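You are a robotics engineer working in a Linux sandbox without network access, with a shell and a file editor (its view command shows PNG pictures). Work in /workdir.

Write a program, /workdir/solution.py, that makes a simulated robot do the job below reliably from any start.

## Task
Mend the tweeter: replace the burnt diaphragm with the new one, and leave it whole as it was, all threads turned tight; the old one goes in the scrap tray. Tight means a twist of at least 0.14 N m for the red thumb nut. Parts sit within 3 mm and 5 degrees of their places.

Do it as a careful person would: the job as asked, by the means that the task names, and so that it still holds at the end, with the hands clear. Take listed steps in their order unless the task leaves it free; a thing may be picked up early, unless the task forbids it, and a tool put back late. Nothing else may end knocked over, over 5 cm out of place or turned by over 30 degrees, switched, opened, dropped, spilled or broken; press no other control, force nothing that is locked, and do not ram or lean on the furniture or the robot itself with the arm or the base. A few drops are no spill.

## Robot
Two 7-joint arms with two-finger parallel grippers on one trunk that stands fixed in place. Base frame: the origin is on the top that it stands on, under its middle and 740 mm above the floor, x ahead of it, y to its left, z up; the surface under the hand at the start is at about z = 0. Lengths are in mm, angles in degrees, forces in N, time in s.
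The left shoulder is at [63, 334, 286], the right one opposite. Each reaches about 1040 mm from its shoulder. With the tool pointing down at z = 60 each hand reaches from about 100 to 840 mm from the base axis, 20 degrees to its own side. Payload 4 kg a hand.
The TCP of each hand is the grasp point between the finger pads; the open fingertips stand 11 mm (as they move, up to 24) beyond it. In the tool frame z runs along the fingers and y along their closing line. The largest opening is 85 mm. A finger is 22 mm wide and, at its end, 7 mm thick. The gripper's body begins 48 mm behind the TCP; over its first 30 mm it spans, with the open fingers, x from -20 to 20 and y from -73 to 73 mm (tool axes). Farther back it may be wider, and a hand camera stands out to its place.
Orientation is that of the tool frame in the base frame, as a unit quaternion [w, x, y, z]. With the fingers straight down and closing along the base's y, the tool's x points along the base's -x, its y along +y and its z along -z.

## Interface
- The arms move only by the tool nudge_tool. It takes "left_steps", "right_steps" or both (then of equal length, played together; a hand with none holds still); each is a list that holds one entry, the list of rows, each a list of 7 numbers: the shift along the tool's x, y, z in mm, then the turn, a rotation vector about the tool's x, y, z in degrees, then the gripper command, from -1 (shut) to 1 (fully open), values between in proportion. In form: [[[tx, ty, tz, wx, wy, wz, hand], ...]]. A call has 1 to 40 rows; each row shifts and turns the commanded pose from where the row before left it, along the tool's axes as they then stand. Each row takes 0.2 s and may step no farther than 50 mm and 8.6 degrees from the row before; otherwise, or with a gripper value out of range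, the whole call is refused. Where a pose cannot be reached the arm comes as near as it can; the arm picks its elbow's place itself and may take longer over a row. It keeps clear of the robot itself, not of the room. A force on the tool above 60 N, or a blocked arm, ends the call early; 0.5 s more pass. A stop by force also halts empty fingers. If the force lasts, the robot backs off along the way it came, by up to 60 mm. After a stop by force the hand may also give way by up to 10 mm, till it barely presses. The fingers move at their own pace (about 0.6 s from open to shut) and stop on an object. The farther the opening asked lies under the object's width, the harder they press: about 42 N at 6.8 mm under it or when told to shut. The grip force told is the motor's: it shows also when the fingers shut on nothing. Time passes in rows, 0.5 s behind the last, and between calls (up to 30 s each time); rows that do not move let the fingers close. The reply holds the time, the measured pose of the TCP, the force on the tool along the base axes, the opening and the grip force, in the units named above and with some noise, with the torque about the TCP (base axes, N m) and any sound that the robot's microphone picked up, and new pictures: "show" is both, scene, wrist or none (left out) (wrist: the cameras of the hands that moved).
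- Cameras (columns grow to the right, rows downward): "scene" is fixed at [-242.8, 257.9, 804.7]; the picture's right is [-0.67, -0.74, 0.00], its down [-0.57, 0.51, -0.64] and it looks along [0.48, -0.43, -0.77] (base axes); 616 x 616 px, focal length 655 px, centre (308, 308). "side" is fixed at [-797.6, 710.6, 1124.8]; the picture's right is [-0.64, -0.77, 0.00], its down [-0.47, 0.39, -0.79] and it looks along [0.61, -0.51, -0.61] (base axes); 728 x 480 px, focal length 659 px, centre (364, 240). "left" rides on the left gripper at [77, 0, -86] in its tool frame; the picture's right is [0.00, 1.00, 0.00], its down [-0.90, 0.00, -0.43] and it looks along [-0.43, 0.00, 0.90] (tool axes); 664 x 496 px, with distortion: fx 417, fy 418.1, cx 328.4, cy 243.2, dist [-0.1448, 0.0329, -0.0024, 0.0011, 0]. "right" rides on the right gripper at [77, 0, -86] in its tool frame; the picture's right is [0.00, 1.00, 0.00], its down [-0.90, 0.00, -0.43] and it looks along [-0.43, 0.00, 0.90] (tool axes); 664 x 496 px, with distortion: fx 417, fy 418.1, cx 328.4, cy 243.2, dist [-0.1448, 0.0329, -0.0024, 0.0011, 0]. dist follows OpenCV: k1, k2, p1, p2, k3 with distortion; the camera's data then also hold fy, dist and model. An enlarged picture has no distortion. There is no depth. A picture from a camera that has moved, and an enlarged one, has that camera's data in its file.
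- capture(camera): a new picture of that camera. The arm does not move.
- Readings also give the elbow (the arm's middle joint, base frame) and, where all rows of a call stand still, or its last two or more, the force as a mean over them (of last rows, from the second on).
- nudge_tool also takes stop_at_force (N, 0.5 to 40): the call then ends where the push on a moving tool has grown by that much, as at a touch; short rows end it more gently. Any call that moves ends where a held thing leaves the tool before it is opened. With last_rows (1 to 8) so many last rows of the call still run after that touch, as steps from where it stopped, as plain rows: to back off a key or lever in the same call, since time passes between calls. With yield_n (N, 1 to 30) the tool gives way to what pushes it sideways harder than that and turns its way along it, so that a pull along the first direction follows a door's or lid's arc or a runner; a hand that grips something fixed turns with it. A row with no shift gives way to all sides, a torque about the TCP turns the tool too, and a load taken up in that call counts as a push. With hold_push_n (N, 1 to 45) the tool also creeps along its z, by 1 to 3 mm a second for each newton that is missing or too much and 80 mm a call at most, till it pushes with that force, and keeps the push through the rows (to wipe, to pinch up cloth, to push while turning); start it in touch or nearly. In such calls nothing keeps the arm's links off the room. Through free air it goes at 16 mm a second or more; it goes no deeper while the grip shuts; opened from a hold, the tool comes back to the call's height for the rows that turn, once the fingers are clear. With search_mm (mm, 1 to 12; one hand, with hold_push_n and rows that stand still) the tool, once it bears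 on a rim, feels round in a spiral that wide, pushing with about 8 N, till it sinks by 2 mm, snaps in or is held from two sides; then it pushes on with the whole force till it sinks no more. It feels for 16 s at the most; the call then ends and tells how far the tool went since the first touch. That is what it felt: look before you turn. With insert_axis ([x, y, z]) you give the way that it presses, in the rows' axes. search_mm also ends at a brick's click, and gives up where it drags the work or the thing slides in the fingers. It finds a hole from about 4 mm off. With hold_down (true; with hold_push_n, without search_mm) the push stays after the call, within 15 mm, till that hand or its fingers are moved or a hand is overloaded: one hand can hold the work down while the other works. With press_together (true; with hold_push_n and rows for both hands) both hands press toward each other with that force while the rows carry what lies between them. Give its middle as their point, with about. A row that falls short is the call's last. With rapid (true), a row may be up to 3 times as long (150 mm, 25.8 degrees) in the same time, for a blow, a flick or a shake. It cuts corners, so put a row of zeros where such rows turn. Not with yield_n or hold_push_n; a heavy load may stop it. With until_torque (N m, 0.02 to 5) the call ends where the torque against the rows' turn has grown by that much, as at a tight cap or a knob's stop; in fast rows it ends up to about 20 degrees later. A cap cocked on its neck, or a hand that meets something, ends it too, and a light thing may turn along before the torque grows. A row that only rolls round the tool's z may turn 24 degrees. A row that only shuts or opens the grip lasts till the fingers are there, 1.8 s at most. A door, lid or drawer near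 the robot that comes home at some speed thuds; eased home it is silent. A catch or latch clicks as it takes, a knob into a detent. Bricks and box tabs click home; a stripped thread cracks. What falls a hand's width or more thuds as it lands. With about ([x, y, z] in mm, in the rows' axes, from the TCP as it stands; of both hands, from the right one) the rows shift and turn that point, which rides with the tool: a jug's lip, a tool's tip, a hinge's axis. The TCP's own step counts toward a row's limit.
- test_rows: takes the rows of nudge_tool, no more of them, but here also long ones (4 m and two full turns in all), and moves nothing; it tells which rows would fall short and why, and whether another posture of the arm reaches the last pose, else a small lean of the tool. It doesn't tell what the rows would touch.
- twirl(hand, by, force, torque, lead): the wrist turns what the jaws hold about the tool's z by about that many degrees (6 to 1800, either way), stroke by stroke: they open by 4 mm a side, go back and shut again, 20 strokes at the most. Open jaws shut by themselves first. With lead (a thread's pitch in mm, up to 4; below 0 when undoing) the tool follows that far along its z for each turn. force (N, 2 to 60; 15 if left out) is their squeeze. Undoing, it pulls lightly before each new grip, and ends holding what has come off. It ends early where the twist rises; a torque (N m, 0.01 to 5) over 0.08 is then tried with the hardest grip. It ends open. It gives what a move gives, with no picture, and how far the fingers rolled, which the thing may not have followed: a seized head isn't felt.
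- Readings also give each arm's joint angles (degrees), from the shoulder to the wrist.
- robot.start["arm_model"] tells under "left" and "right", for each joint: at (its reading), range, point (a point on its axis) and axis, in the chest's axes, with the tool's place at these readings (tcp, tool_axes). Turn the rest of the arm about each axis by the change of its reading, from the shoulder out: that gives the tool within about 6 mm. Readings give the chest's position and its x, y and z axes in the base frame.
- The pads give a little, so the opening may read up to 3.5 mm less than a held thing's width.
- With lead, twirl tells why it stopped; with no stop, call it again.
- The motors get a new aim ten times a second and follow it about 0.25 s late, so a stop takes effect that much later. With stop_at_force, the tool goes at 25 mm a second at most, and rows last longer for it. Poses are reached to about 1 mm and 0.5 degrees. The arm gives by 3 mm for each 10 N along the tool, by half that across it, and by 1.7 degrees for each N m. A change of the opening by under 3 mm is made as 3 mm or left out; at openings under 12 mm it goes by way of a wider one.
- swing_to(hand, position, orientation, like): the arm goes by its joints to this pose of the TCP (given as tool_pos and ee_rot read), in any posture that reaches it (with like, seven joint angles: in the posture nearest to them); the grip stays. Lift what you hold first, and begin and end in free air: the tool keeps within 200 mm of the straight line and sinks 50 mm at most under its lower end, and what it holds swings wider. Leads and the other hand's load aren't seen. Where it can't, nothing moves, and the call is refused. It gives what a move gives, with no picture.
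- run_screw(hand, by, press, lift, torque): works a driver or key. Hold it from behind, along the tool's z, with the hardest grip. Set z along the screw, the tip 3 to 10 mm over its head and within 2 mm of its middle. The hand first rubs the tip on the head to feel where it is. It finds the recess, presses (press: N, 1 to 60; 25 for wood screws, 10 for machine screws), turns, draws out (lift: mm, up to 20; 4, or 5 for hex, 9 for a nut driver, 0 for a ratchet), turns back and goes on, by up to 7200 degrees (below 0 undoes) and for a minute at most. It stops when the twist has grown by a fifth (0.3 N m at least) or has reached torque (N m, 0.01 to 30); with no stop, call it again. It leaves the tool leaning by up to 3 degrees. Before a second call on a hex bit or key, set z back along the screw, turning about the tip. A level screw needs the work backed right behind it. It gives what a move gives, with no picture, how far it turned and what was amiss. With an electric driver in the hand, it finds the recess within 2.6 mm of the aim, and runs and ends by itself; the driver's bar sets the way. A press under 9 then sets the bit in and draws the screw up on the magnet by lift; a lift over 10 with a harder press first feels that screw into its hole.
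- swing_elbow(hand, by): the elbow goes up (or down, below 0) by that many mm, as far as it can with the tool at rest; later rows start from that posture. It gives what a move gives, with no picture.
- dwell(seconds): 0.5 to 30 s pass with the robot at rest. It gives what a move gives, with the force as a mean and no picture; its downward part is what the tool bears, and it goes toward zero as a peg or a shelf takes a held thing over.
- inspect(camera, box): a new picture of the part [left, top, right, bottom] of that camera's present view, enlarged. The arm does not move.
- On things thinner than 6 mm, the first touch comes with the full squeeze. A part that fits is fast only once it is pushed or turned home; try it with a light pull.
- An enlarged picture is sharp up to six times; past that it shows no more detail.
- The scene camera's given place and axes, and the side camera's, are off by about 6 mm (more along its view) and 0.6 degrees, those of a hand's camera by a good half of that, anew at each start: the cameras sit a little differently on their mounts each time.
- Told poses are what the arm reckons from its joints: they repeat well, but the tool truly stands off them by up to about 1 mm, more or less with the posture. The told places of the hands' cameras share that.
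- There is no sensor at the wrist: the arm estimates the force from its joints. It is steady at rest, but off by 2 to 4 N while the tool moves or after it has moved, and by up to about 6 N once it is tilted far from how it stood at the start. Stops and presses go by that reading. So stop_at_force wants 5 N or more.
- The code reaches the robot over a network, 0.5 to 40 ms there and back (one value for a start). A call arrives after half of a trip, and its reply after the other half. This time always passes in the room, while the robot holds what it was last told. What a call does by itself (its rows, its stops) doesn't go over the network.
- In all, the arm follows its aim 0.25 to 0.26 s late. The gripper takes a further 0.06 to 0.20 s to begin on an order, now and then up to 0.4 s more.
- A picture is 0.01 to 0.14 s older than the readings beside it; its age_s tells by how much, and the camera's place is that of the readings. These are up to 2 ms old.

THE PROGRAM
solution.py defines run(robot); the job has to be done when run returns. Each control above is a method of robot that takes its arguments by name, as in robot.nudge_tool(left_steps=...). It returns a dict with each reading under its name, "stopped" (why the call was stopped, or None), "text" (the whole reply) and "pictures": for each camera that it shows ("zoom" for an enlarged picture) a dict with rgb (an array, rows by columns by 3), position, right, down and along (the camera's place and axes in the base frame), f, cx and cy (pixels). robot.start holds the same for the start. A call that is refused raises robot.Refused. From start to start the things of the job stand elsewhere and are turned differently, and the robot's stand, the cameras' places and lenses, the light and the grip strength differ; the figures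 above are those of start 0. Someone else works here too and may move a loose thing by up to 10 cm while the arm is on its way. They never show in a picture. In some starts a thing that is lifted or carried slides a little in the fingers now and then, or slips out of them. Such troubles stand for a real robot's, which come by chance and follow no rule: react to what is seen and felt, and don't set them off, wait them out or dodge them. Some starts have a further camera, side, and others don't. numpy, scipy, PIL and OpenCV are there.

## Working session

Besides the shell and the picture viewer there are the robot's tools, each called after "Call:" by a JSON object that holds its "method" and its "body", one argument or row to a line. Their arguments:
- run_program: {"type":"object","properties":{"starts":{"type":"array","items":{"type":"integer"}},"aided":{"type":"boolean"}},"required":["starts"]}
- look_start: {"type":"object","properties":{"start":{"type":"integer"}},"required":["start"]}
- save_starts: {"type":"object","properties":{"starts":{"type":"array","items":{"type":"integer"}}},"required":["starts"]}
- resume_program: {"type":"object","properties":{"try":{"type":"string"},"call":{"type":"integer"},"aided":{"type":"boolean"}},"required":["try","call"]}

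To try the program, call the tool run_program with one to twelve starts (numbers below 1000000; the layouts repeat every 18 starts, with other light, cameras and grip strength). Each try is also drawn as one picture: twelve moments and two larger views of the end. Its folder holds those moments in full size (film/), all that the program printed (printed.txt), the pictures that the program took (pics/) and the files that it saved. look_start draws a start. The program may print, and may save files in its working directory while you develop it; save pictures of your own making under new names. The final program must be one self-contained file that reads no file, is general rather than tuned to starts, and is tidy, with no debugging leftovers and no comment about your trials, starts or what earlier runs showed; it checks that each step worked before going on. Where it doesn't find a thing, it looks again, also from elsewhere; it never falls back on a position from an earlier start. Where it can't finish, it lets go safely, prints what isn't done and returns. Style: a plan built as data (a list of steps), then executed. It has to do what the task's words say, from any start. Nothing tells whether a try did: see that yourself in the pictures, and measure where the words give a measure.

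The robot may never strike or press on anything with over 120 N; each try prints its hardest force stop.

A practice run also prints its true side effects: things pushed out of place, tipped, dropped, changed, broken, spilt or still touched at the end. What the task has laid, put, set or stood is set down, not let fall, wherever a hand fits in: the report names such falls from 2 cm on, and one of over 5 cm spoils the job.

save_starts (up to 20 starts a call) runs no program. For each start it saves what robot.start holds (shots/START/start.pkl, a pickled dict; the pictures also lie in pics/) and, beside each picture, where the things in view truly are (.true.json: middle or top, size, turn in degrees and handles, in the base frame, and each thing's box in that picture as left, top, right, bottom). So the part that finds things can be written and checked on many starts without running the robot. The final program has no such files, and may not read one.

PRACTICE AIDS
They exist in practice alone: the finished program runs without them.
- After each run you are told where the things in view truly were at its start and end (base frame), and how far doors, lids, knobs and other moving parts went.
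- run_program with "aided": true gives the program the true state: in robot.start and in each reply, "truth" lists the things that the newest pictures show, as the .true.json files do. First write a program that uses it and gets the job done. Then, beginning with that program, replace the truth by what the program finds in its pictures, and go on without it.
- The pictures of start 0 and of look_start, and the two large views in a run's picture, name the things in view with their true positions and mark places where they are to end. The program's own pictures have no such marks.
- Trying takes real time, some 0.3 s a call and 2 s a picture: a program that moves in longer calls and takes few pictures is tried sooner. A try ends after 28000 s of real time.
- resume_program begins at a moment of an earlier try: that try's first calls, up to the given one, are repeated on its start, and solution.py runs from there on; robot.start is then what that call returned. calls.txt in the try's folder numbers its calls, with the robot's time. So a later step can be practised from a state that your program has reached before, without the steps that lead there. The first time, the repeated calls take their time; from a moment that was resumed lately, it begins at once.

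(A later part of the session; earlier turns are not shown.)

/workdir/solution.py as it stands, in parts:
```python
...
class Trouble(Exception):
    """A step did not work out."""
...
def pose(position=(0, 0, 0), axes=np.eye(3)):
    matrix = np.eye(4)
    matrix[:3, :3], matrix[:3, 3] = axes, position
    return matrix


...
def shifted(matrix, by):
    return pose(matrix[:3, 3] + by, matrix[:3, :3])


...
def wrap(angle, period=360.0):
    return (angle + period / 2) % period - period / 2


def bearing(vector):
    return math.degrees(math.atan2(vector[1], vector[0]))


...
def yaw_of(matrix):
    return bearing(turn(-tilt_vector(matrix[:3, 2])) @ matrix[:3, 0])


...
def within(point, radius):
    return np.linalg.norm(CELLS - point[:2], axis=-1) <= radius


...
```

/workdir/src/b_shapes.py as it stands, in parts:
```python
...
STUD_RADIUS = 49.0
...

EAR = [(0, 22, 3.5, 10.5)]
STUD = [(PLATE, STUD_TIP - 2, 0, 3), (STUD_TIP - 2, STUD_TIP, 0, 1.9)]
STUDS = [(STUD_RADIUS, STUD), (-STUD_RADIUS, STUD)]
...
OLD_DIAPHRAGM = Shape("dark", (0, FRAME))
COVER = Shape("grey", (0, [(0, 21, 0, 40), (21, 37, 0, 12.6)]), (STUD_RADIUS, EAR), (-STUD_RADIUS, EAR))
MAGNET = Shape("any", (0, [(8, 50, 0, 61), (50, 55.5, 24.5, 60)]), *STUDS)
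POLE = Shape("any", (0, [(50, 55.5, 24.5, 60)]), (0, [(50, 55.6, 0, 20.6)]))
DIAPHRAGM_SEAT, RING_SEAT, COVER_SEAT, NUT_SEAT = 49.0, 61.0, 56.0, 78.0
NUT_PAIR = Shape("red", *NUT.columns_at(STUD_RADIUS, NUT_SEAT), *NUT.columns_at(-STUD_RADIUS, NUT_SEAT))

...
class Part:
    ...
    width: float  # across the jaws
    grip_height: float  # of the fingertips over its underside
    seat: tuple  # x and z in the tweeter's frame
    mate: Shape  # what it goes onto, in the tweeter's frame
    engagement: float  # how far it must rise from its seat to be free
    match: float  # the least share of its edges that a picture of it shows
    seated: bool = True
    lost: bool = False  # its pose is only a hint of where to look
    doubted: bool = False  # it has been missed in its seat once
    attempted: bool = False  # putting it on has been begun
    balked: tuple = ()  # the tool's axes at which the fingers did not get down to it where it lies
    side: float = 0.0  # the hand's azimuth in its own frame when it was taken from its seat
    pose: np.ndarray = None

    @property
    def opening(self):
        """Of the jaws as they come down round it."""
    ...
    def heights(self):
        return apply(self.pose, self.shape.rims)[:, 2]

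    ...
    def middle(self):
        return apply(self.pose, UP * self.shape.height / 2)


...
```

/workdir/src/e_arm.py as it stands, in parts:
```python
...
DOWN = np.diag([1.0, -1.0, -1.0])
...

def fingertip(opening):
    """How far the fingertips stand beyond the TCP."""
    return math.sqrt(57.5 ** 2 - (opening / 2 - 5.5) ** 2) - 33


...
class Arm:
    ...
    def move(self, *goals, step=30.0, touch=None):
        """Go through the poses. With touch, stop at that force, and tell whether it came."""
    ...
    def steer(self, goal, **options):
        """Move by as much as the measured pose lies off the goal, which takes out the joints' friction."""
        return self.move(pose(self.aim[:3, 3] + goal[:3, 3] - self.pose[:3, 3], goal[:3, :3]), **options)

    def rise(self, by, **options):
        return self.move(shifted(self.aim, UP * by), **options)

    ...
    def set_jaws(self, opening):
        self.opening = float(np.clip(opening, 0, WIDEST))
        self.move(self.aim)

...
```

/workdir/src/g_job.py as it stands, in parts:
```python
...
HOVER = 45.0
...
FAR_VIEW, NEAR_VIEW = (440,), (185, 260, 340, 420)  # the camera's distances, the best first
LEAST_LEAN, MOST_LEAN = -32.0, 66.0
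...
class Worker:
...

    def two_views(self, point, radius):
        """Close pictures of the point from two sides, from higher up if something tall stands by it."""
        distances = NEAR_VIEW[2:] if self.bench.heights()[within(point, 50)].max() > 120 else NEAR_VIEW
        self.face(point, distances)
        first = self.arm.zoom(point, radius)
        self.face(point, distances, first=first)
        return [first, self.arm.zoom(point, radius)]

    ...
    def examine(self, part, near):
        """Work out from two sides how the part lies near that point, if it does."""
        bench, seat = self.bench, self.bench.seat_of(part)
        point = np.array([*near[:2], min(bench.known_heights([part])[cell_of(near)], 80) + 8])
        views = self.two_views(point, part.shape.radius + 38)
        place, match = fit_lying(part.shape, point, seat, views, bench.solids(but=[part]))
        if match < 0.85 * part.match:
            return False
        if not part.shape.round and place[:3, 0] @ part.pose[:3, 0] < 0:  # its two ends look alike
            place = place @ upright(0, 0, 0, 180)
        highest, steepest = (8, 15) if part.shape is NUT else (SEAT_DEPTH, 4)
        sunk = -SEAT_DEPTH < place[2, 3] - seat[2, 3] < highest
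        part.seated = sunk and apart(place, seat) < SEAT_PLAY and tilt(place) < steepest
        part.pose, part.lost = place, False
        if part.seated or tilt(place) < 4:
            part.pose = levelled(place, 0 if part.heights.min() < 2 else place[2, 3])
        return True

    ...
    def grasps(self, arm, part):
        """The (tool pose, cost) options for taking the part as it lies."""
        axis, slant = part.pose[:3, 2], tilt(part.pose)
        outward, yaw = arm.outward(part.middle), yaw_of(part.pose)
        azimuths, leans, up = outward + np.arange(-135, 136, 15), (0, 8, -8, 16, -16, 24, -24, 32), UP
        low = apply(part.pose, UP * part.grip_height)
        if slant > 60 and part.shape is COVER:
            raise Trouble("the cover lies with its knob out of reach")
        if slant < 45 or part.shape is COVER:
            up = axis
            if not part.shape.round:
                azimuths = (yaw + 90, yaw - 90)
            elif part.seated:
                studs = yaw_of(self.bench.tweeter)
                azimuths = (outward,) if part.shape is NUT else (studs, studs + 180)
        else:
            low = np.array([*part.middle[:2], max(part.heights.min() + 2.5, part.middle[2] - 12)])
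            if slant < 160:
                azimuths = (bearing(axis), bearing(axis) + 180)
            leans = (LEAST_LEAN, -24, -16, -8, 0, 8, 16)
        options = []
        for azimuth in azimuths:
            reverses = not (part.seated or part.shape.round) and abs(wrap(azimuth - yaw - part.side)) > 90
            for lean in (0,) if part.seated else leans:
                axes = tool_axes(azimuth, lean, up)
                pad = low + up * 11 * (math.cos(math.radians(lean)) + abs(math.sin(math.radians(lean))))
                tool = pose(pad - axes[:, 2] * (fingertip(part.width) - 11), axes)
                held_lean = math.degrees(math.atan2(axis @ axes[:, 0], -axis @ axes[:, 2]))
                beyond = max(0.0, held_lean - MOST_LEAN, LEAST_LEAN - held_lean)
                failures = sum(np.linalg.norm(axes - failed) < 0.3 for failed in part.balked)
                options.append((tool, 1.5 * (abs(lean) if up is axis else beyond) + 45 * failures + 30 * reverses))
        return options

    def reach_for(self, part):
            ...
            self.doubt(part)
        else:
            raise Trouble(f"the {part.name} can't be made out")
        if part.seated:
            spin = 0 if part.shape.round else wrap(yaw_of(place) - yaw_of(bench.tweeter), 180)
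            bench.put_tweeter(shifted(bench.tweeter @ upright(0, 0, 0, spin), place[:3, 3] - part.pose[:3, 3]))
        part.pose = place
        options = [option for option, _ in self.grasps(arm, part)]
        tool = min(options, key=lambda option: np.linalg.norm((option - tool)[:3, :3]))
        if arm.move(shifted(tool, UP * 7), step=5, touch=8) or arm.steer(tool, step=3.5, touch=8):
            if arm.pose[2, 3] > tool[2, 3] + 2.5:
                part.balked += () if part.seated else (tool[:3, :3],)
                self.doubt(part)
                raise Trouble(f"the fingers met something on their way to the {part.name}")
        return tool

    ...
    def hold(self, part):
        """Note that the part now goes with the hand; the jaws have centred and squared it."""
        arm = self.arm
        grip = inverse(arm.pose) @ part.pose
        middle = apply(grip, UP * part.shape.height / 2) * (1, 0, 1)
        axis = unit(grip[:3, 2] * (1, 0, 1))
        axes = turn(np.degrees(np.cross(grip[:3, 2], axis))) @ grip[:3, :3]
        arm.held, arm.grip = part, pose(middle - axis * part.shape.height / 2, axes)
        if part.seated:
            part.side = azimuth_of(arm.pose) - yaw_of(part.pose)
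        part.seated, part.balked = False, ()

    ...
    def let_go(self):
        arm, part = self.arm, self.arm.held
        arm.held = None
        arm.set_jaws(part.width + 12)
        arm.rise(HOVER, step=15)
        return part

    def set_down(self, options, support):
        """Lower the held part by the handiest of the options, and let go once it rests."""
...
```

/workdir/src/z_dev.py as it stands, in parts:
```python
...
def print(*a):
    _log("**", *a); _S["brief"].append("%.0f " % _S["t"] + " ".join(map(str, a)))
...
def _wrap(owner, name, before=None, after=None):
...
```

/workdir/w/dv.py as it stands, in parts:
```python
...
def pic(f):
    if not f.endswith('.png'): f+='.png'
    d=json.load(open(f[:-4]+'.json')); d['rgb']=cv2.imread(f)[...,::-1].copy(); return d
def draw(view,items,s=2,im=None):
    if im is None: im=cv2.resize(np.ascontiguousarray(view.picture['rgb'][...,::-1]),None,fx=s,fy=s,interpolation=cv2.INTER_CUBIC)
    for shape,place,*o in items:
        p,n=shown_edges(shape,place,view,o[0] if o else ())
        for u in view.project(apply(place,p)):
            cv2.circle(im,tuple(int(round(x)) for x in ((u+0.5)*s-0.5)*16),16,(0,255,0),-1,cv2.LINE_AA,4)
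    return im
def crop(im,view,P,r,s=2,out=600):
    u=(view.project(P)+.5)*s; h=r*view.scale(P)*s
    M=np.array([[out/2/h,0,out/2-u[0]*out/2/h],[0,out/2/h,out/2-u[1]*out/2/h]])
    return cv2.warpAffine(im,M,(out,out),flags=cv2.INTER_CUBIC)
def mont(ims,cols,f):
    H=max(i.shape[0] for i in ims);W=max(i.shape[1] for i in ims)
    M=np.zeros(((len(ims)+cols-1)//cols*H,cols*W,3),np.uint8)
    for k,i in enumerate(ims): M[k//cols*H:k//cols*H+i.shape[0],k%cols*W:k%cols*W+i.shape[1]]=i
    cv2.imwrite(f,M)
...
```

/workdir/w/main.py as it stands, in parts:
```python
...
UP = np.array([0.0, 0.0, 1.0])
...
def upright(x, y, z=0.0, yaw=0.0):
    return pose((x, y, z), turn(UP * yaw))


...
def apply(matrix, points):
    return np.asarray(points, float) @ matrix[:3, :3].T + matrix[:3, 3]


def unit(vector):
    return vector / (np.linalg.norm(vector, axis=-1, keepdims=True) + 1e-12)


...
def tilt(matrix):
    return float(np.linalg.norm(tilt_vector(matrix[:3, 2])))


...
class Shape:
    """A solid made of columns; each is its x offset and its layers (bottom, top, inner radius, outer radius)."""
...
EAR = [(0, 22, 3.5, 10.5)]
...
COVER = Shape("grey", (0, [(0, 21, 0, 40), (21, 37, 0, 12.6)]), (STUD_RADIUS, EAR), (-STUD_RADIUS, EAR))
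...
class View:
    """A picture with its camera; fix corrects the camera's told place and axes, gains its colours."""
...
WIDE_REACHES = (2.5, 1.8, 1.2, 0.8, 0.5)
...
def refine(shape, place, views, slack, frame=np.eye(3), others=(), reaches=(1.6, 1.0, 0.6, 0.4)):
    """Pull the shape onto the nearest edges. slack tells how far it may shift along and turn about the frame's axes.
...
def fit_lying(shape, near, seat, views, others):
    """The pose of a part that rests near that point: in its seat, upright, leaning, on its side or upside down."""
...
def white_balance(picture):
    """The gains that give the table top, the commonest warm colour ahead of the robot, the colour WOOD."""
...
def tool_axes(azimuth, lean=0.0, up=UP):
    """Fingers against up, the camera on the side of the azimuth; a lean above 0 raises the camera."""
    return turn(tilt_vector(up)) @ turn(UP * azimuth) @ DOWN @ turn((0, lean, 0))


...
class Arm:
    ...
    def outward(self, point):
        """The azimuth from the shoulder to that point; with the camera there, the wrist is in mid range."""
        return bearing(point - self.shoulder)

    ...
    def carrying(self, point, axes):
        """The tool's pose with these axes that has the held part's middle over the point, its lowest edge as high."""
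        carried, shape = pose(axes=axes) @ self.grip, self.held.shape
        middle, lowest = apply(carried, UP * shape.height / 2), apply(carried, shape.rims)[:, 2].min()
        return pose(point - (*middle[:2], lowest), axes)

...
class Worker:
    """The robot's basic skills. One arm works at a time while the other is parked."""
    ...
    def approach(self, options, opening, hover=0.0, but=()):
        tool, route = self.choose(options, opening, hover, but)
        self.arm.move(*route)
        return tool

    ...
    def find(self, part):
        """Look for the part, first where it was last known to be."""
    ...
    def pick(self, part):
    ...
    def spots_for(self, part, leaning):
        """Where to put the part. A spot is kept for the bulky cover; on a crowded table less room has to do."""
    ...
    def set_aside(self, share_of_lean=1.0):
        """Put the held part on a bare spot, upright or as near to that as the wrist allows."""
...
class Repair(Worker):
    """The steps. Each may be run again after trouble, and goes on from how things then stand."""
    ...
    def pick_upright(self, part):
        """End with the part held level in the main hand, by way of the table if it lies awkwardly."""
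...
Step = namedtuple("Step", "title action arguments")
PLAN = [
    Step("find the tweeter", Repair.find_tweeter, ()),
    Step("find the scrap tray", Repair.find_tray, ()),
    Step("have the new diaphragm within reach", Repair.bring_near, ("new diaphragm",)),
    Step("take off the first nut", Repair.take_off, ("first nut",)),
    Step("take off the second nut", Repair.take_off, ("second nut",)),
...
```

View /workdir/w/m.png

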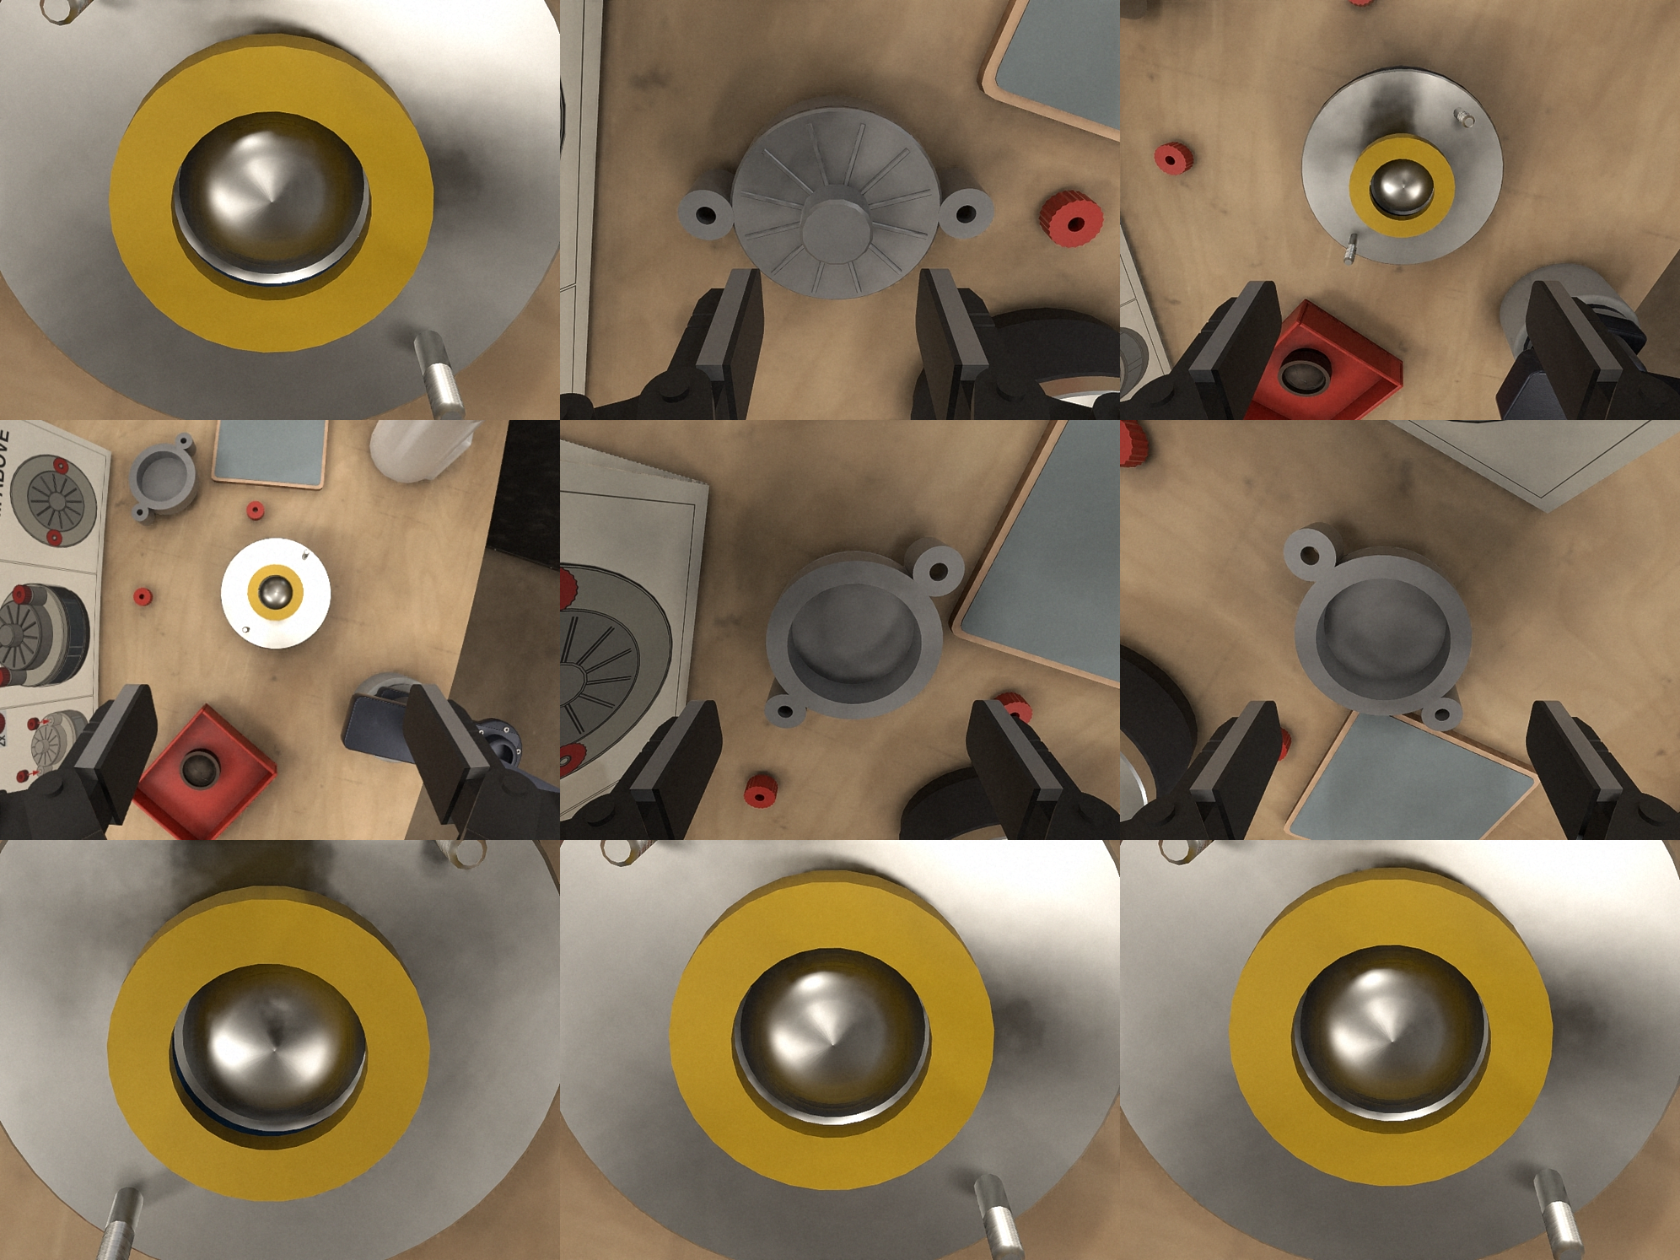

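```bash
cd /workdir; cat > w/t252b.py <<'E'
from dv import *
d='/workdir/runs/028_start252/pics/'
g=white_balance(pic(d+'341_left'))
vs=[View(pic(d+n),gains=g) for n in ('344_zoom','347_zoom')]
ims=[]
for v in vs:
    pl,m=fit_lying(COVER,np.array([336,-203,8.]),upright(172,-103,56),[v],[]) if 0 else (None,0)
pl,m=fit_lying(COVER,np.array([336,-203,8.]),upright(172,-103,56),vs,[])
print(pl,m,tilt(pl))
for r in (29,29.5,30,30.5,31):
  for dep in (14,15,16,17,18):
    S=Shape("grey",(0,[(0,dep,r,40),(dep,21,0,40),(21,37,0,12.6)]),(49,EAR),(-49,EAR))
    print(r,dep,[round(refine(S,pl,[v],(4,4,4,8,8,8),reaches=WIDE_REACHES)[1],2) for v in vs],end='; ')
  print()
S=Shape("grey",(0,[(0,16,30,40),(16,21,0,40),(21,37,0,12.6)]),(49,EAR),(-49,EAR))
for v in vs:
    p,m=refine(S,pl,[v],(4,4,4,8,8,8),reaches=WIDE_REACHES)
    ims.append(crop(draw(v,[(S,p)]),v,apply(p,UP*10),70,out=750))
mont(ims,2,'/workdir/w/m.png')
E
cd w; python3 t252b.py
```

```text
[[   0.27    0.96    0.    335.91]
 [   0.96   -0.27   -0.01 -208.13]
 [  -0.01    0.     -1.     42.8 ]
 [   0.      0.      0.      1.  ]] 0.4374057315233786 179.61051611068976
29 14 [0.58, 0.19]; 29 15 [0.59, 0.19]; 29 16 [0.57, 0.2]; 29 17 [0.55, 0.2]; 29 18 [0.57, 0.2]; 
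29.5 14 [0.57, 0.2]; 29.5 15 [0.59, 0.2]; 29.5 16 [0.58, 0.18]; 29.5 17 [0.57, 0.19]; 29.5 18 [0.55, 0.2]; 
30 14 [0.68, 0.18]; 30 15 [0.67, 0.18]; 30 16 [0.68, 0.18]; 30 17 [0.7, 0.19]; 30 18 [0.68, 0.19]; 
30.5 14 [0.76, 0.2]; 30.5 15 [0.76, 0.2]; 30.5 16 [0.76, 0.2]; 30.5 17 [0.78, 0.19]; 30.5 18 [0.8, 0.18]; 
31 14 [0.64, 0.18]; 31 15 [0.64, 0.18]; 31 16 [0.63, 0.17]; 31 17 [0.64, 0.18]; 31 18 [0.65, 0.17]; 
```

View /workdir/w/m.png

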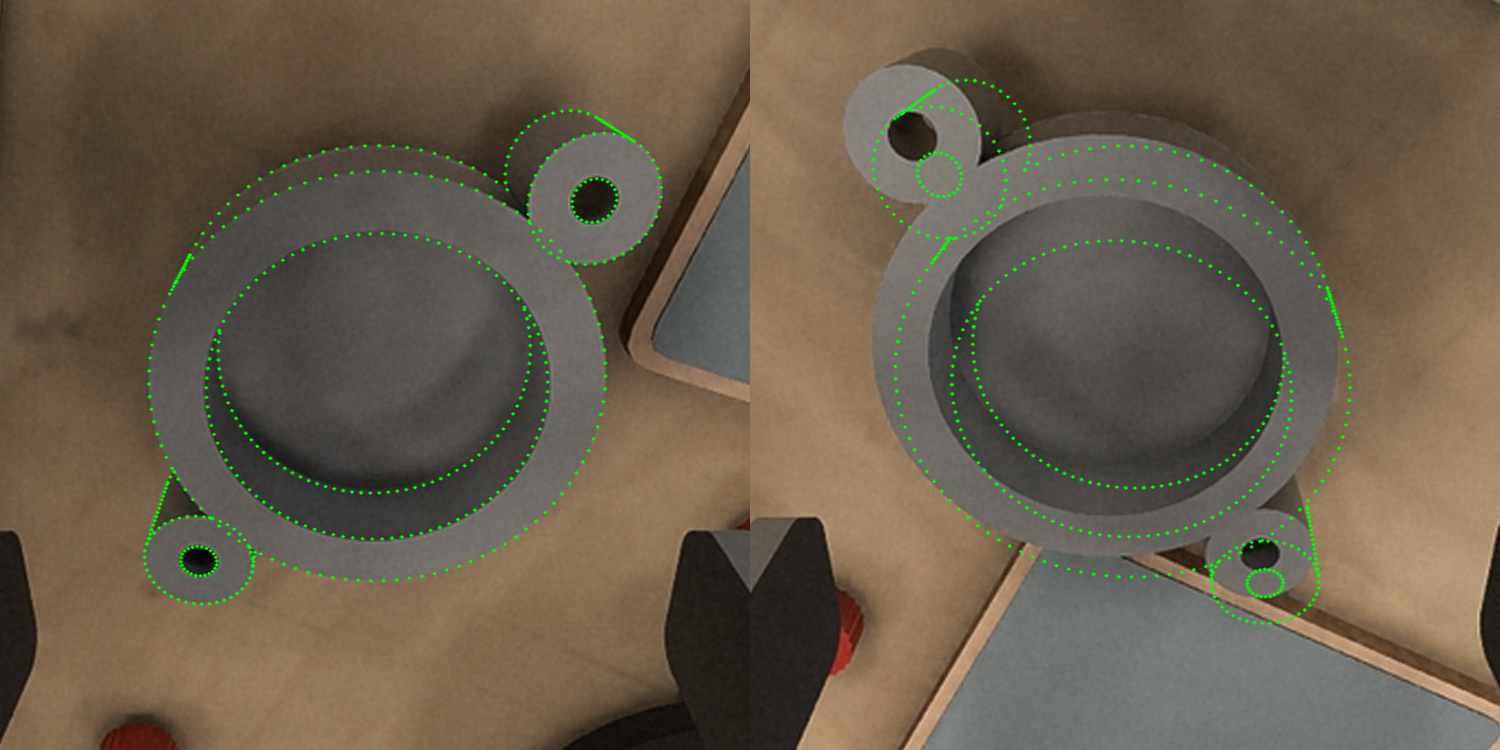

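```bash
cd /workdir; cat > w/ed1.py <<'E'
import re
def sub(f,a,b):
    s=open(f).read(); assert s.count(a)==1,(f,a,s.count(a)); open(f,'w').write(s.replace(a,b))
B,G='src/b_shapes.py','src/g_job.py'
sub(B,'''COVER = Shape("grey", (0, [(0, 21, 0, 40), (21, 37, 0, 12.6)]), (STUD_RADIUS, EAR), (-STUD_RADIUS, EAR))
''','''COVER = Shape("grey", (0, CUP + [(21, 37, 0, 12.6)]), (STUD_RADIUS, EAR), (-STUD_RADIUS, EAR))
''')
sub(B,'''EAR = [(0, 22, 3.5, 10.5)]
''','''CUP = [(0, 17.5, 30.5, 40), (17.5, 21, 0, 40)]
EAR = [(0, 22, 3.5, 10.5)]
''')
sub(B,'''NUT_PAIR = Shape(''','''KNOB_GRIP, WALL_GRIP = (26, 0), (12, 34)  # the cover's width across the jaws, and how far off its axis they close
NUT_PAIR = Shape(''')
sub(B,'''    doubted: bool''','''    offset: float = 0.0  # from its axis to the middle of the jaws
    doubted: bool''')
sub(G,'''        part.pose, part.lost = place, False
        if part.seated or''','''        part.pose, part.lost = place, False
        if part.shape is COVER:
            part.width, part.offset = WALL_GRIP if tilt(place) > 120 else KNOB_GRIP
        if part.seated or''')
sub(G,'''(0, 8, -8, 16, -16, 24, -24, 32), UP
        low = apply(part.pose, UP * part.grip_height)
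        if slant > 60 and part.shape is COVER:
            raise Trouble("the cover lies with its knob out of reach")
        if slant < 45 or part.shape is COVER:
            up = axis
            if not part.shape.round:
''','''(0, 8, -8, 16, -16, 24, -24, 32), axis
        low, standing = apply(part.pose, UP * part.grip_height), slant < (60 if part.shape is COVER else 45)
        if standing:
            if not part.shape.round:
''')
sub(G,'''        else:
            low = np.array([*part.middle[:2], max(''','''        elif part.offset:  # so far off its ears that it stands on its rim after a quarter turn
            low, up, ears = apply(part.pose, UP * 13.5), -axis, yaw_of(part.pose @ pose(axes=DOWN))
            azimuths, leans = ears + np.array([54, 126, -54, -126]), (LEAST_LEAN, -24)
        elif part.shape is COVER:
            low = apply(part.pose, UP * 24)
            azimuths, leans = (bearing(axis), bearing(axis) + 180), (LEAST_LEAN, -24, 54, 62)
        else:
            up, low = UP, np.array([*part.middle[:2], max(''')
sub(G,'''        for azimuth in azimuths:
            reverses = not (part.seated or part.shape.round) and abs(wrap(azimuth - yaw - part.side)) > 90
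''','''        for azimuth, aside in itertools.product(azimuths, {part.offset, -part.offset}):
            reverses = standing and not (part.seated or part.shape.round) and abs(wrap(azimuth - yaw - part.side)) > 90
''')
sub(G,'''tool = pose(pad - axes[:, 2] * (fingertip(part.width) - 11), axes)''','''tool = pose(pad + axes @ (0, aside, 11 - fingertip(part.width)), axes)''')
sub(G,'''(abs(lean) if up is axis else beyond)''','''(abs(lean) if standing else beyond)''')
sub(G,'''np.linalg.norm((option - tool)[:3, :3]))
        if arm.move(shifted(tool, UP * 7), step=5, touch=8) or arm.steer(tool, step=3.5, touch=8):''',
'''np.linalg.norm((option - tool)[:3] * (1, 1, 1, 0.005)))
        way_in = [backed(tool, 20), backed(tool, 7)] if part.offset else [shifted(tool, UP * 7)]
        if arm.move(*way_in, step=5, touch=8) or arm.steer(tool, step=3.5, touch=8):''')
sub(G,'''        middle = apply(grip, UP * part.shape.height / 2) * (1, 0, 1)
''','''        middle = apply(grip, UP * part.shape.height / 2)
        middle[1] = math.copysign(part.offset, middle[1])
''')
sub(G,'''        arm.set_jaws(part.width + 12)
        arm.rise(HOVER, step=15)
        return part
''','''        arm.set_jaws(part.width + 12)
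        if part.offset:
            arm.move(backed(arm.aim, 30), step=8)
        arm.rise(max(HOVER, part.heights.max() + 45 - arm.aim[2, 3]), step=15)
''')
sub(G,'''    def two_views(self, point, radius):
        """Close pictures of the point from two sides, from higher up if something tall stands by it."""
        distances = NEAR_VIEW[2:] if self.bench.heights()[within(point, 50)].max() > 120 else NEAR_VIEW
''','''    def two_views(self, point, radius, distances=NEAR_VIEW):
        """Close pictures of the point from two sides, from higher up if something tall stands by it."""
        if self.bench.heights()[within(point, 50)].max() > 120:
            distances = NEAR_VIEW[2:]
''')
sub(G,'''        views = self.two_views(point, part.shape.radius + 38)
''','''        views = self.two_views(point, part.shape.radius + 38, NEAR_VIEW[1:] if part.shape is COVER else NEAR_VIEW)
''')
sub('src/e_arm.py','''def fingertip(opening):''','''def backed(tool, by):
    return tool @ pose(-UP * by)


def fingertip(opening):''')
E
python3 w/ed1.py; grep -n "let_go()" src/*.py; w/build final; awk 'length > 120' solution.py; python3 w/unused.py; cp bak/v11/final.py solution.py
```

```text
src/g_job.py:469:        self.let_go()
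src/g_job.py:543:                self.let_go()
src/h_steps.py:145:            self.let_go()
src/h_steps.py:177:                    self.let_go()
1772 solution.py
never loaded ['run', '_', '__init__']
[]
```

```bash
cd /workdir; cat > w/flip.py <<'E'


# ---- DEV: overturn the cover on purpose, to practise righting it
_RNG = []
def _flip(s, name):
    part = s.parts[name]
    if not _RNG: _RNG.append(np.random.default_rng(int(np.asarray(s.main.lens["rgb"], np.int64).sum())))
    rng = _RNG[0]
    if part.lost: s.find(part)
    if tilt(part.pose) > 45: return
    plain = Worker.grasps
    def forced(self, arm, p):
        out = []
        for twist in (-40, -20, 0, 20, 40):
            axes = tool_axes(arm.outward(p.middle) + twist, 58)
            pad = apply(p.pose, UP * 24) + UP * 11 * (0.53 + 0.85)
            out.append((pose(pad - axes[:, 2] * (fingertip(p.width) - 11), axes), 0))
        return out
    Worker.grasps = forced
    try: s.pick(part)
    finally: Worker.grasps = plain
    arm = s.arm
    points = [np.array([*spot, 25]) for spot in s.spots_for(part, True)[:600:20]]
    lean = rng.uniform(-62, -52)
    s.approach([(arm.carrying(point, tool_axes(arm.outward(point) + twist, lean)), 0.3 * rank + rng.uniform(0, 10)) for rank, point in enumerate(points) for twist in range(-100, 101, 20)], 40, 30, but=[part])
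    arm.rise(-25)
    arm.held = None; arm.opening = 60
    back = -unit(arm.aim[:3, 2] * (1, 1, 0))
    arm.move(arm.aim, shifted(arm.aim, back * 70), shifted(arm.aim, back * 70 + UP * 110), step=35)
    part.lost = True
    print("FLIPPED", name)
def _right(s, name):
    s.pick_upright(s.parts[name]); s.set_aside(); print("RIGHTED")
PLAN[:] = PLAN[:2] + PLAN[3:6] + [Step("flip", _flip, ("cover",)), Step("right", _right, ("cover",)), Step("flip", _flip, ("cover",)), Step("put the cover back", Repair.put_on, ("cover",))]
_wrap(Repair, "examine", after=lambda r, s, part, *a: print("    found" if r else "    missed", part.name[:5], part.middle.round().tolist(), "tilt %.0f" % tilt(part.pose), "to %.0f" % wrap(bearing(part.pose[:3, 2]) - s.main.outward(part.middle)), "seated" if part.seated else ""))
_wrap(Repair, "close_on", after=lambda r, s, part, **k: part.offset and print("    wall gap", s.arm.gap))
E
w/build w/flip.py
```

```text
1895 solution.py
```

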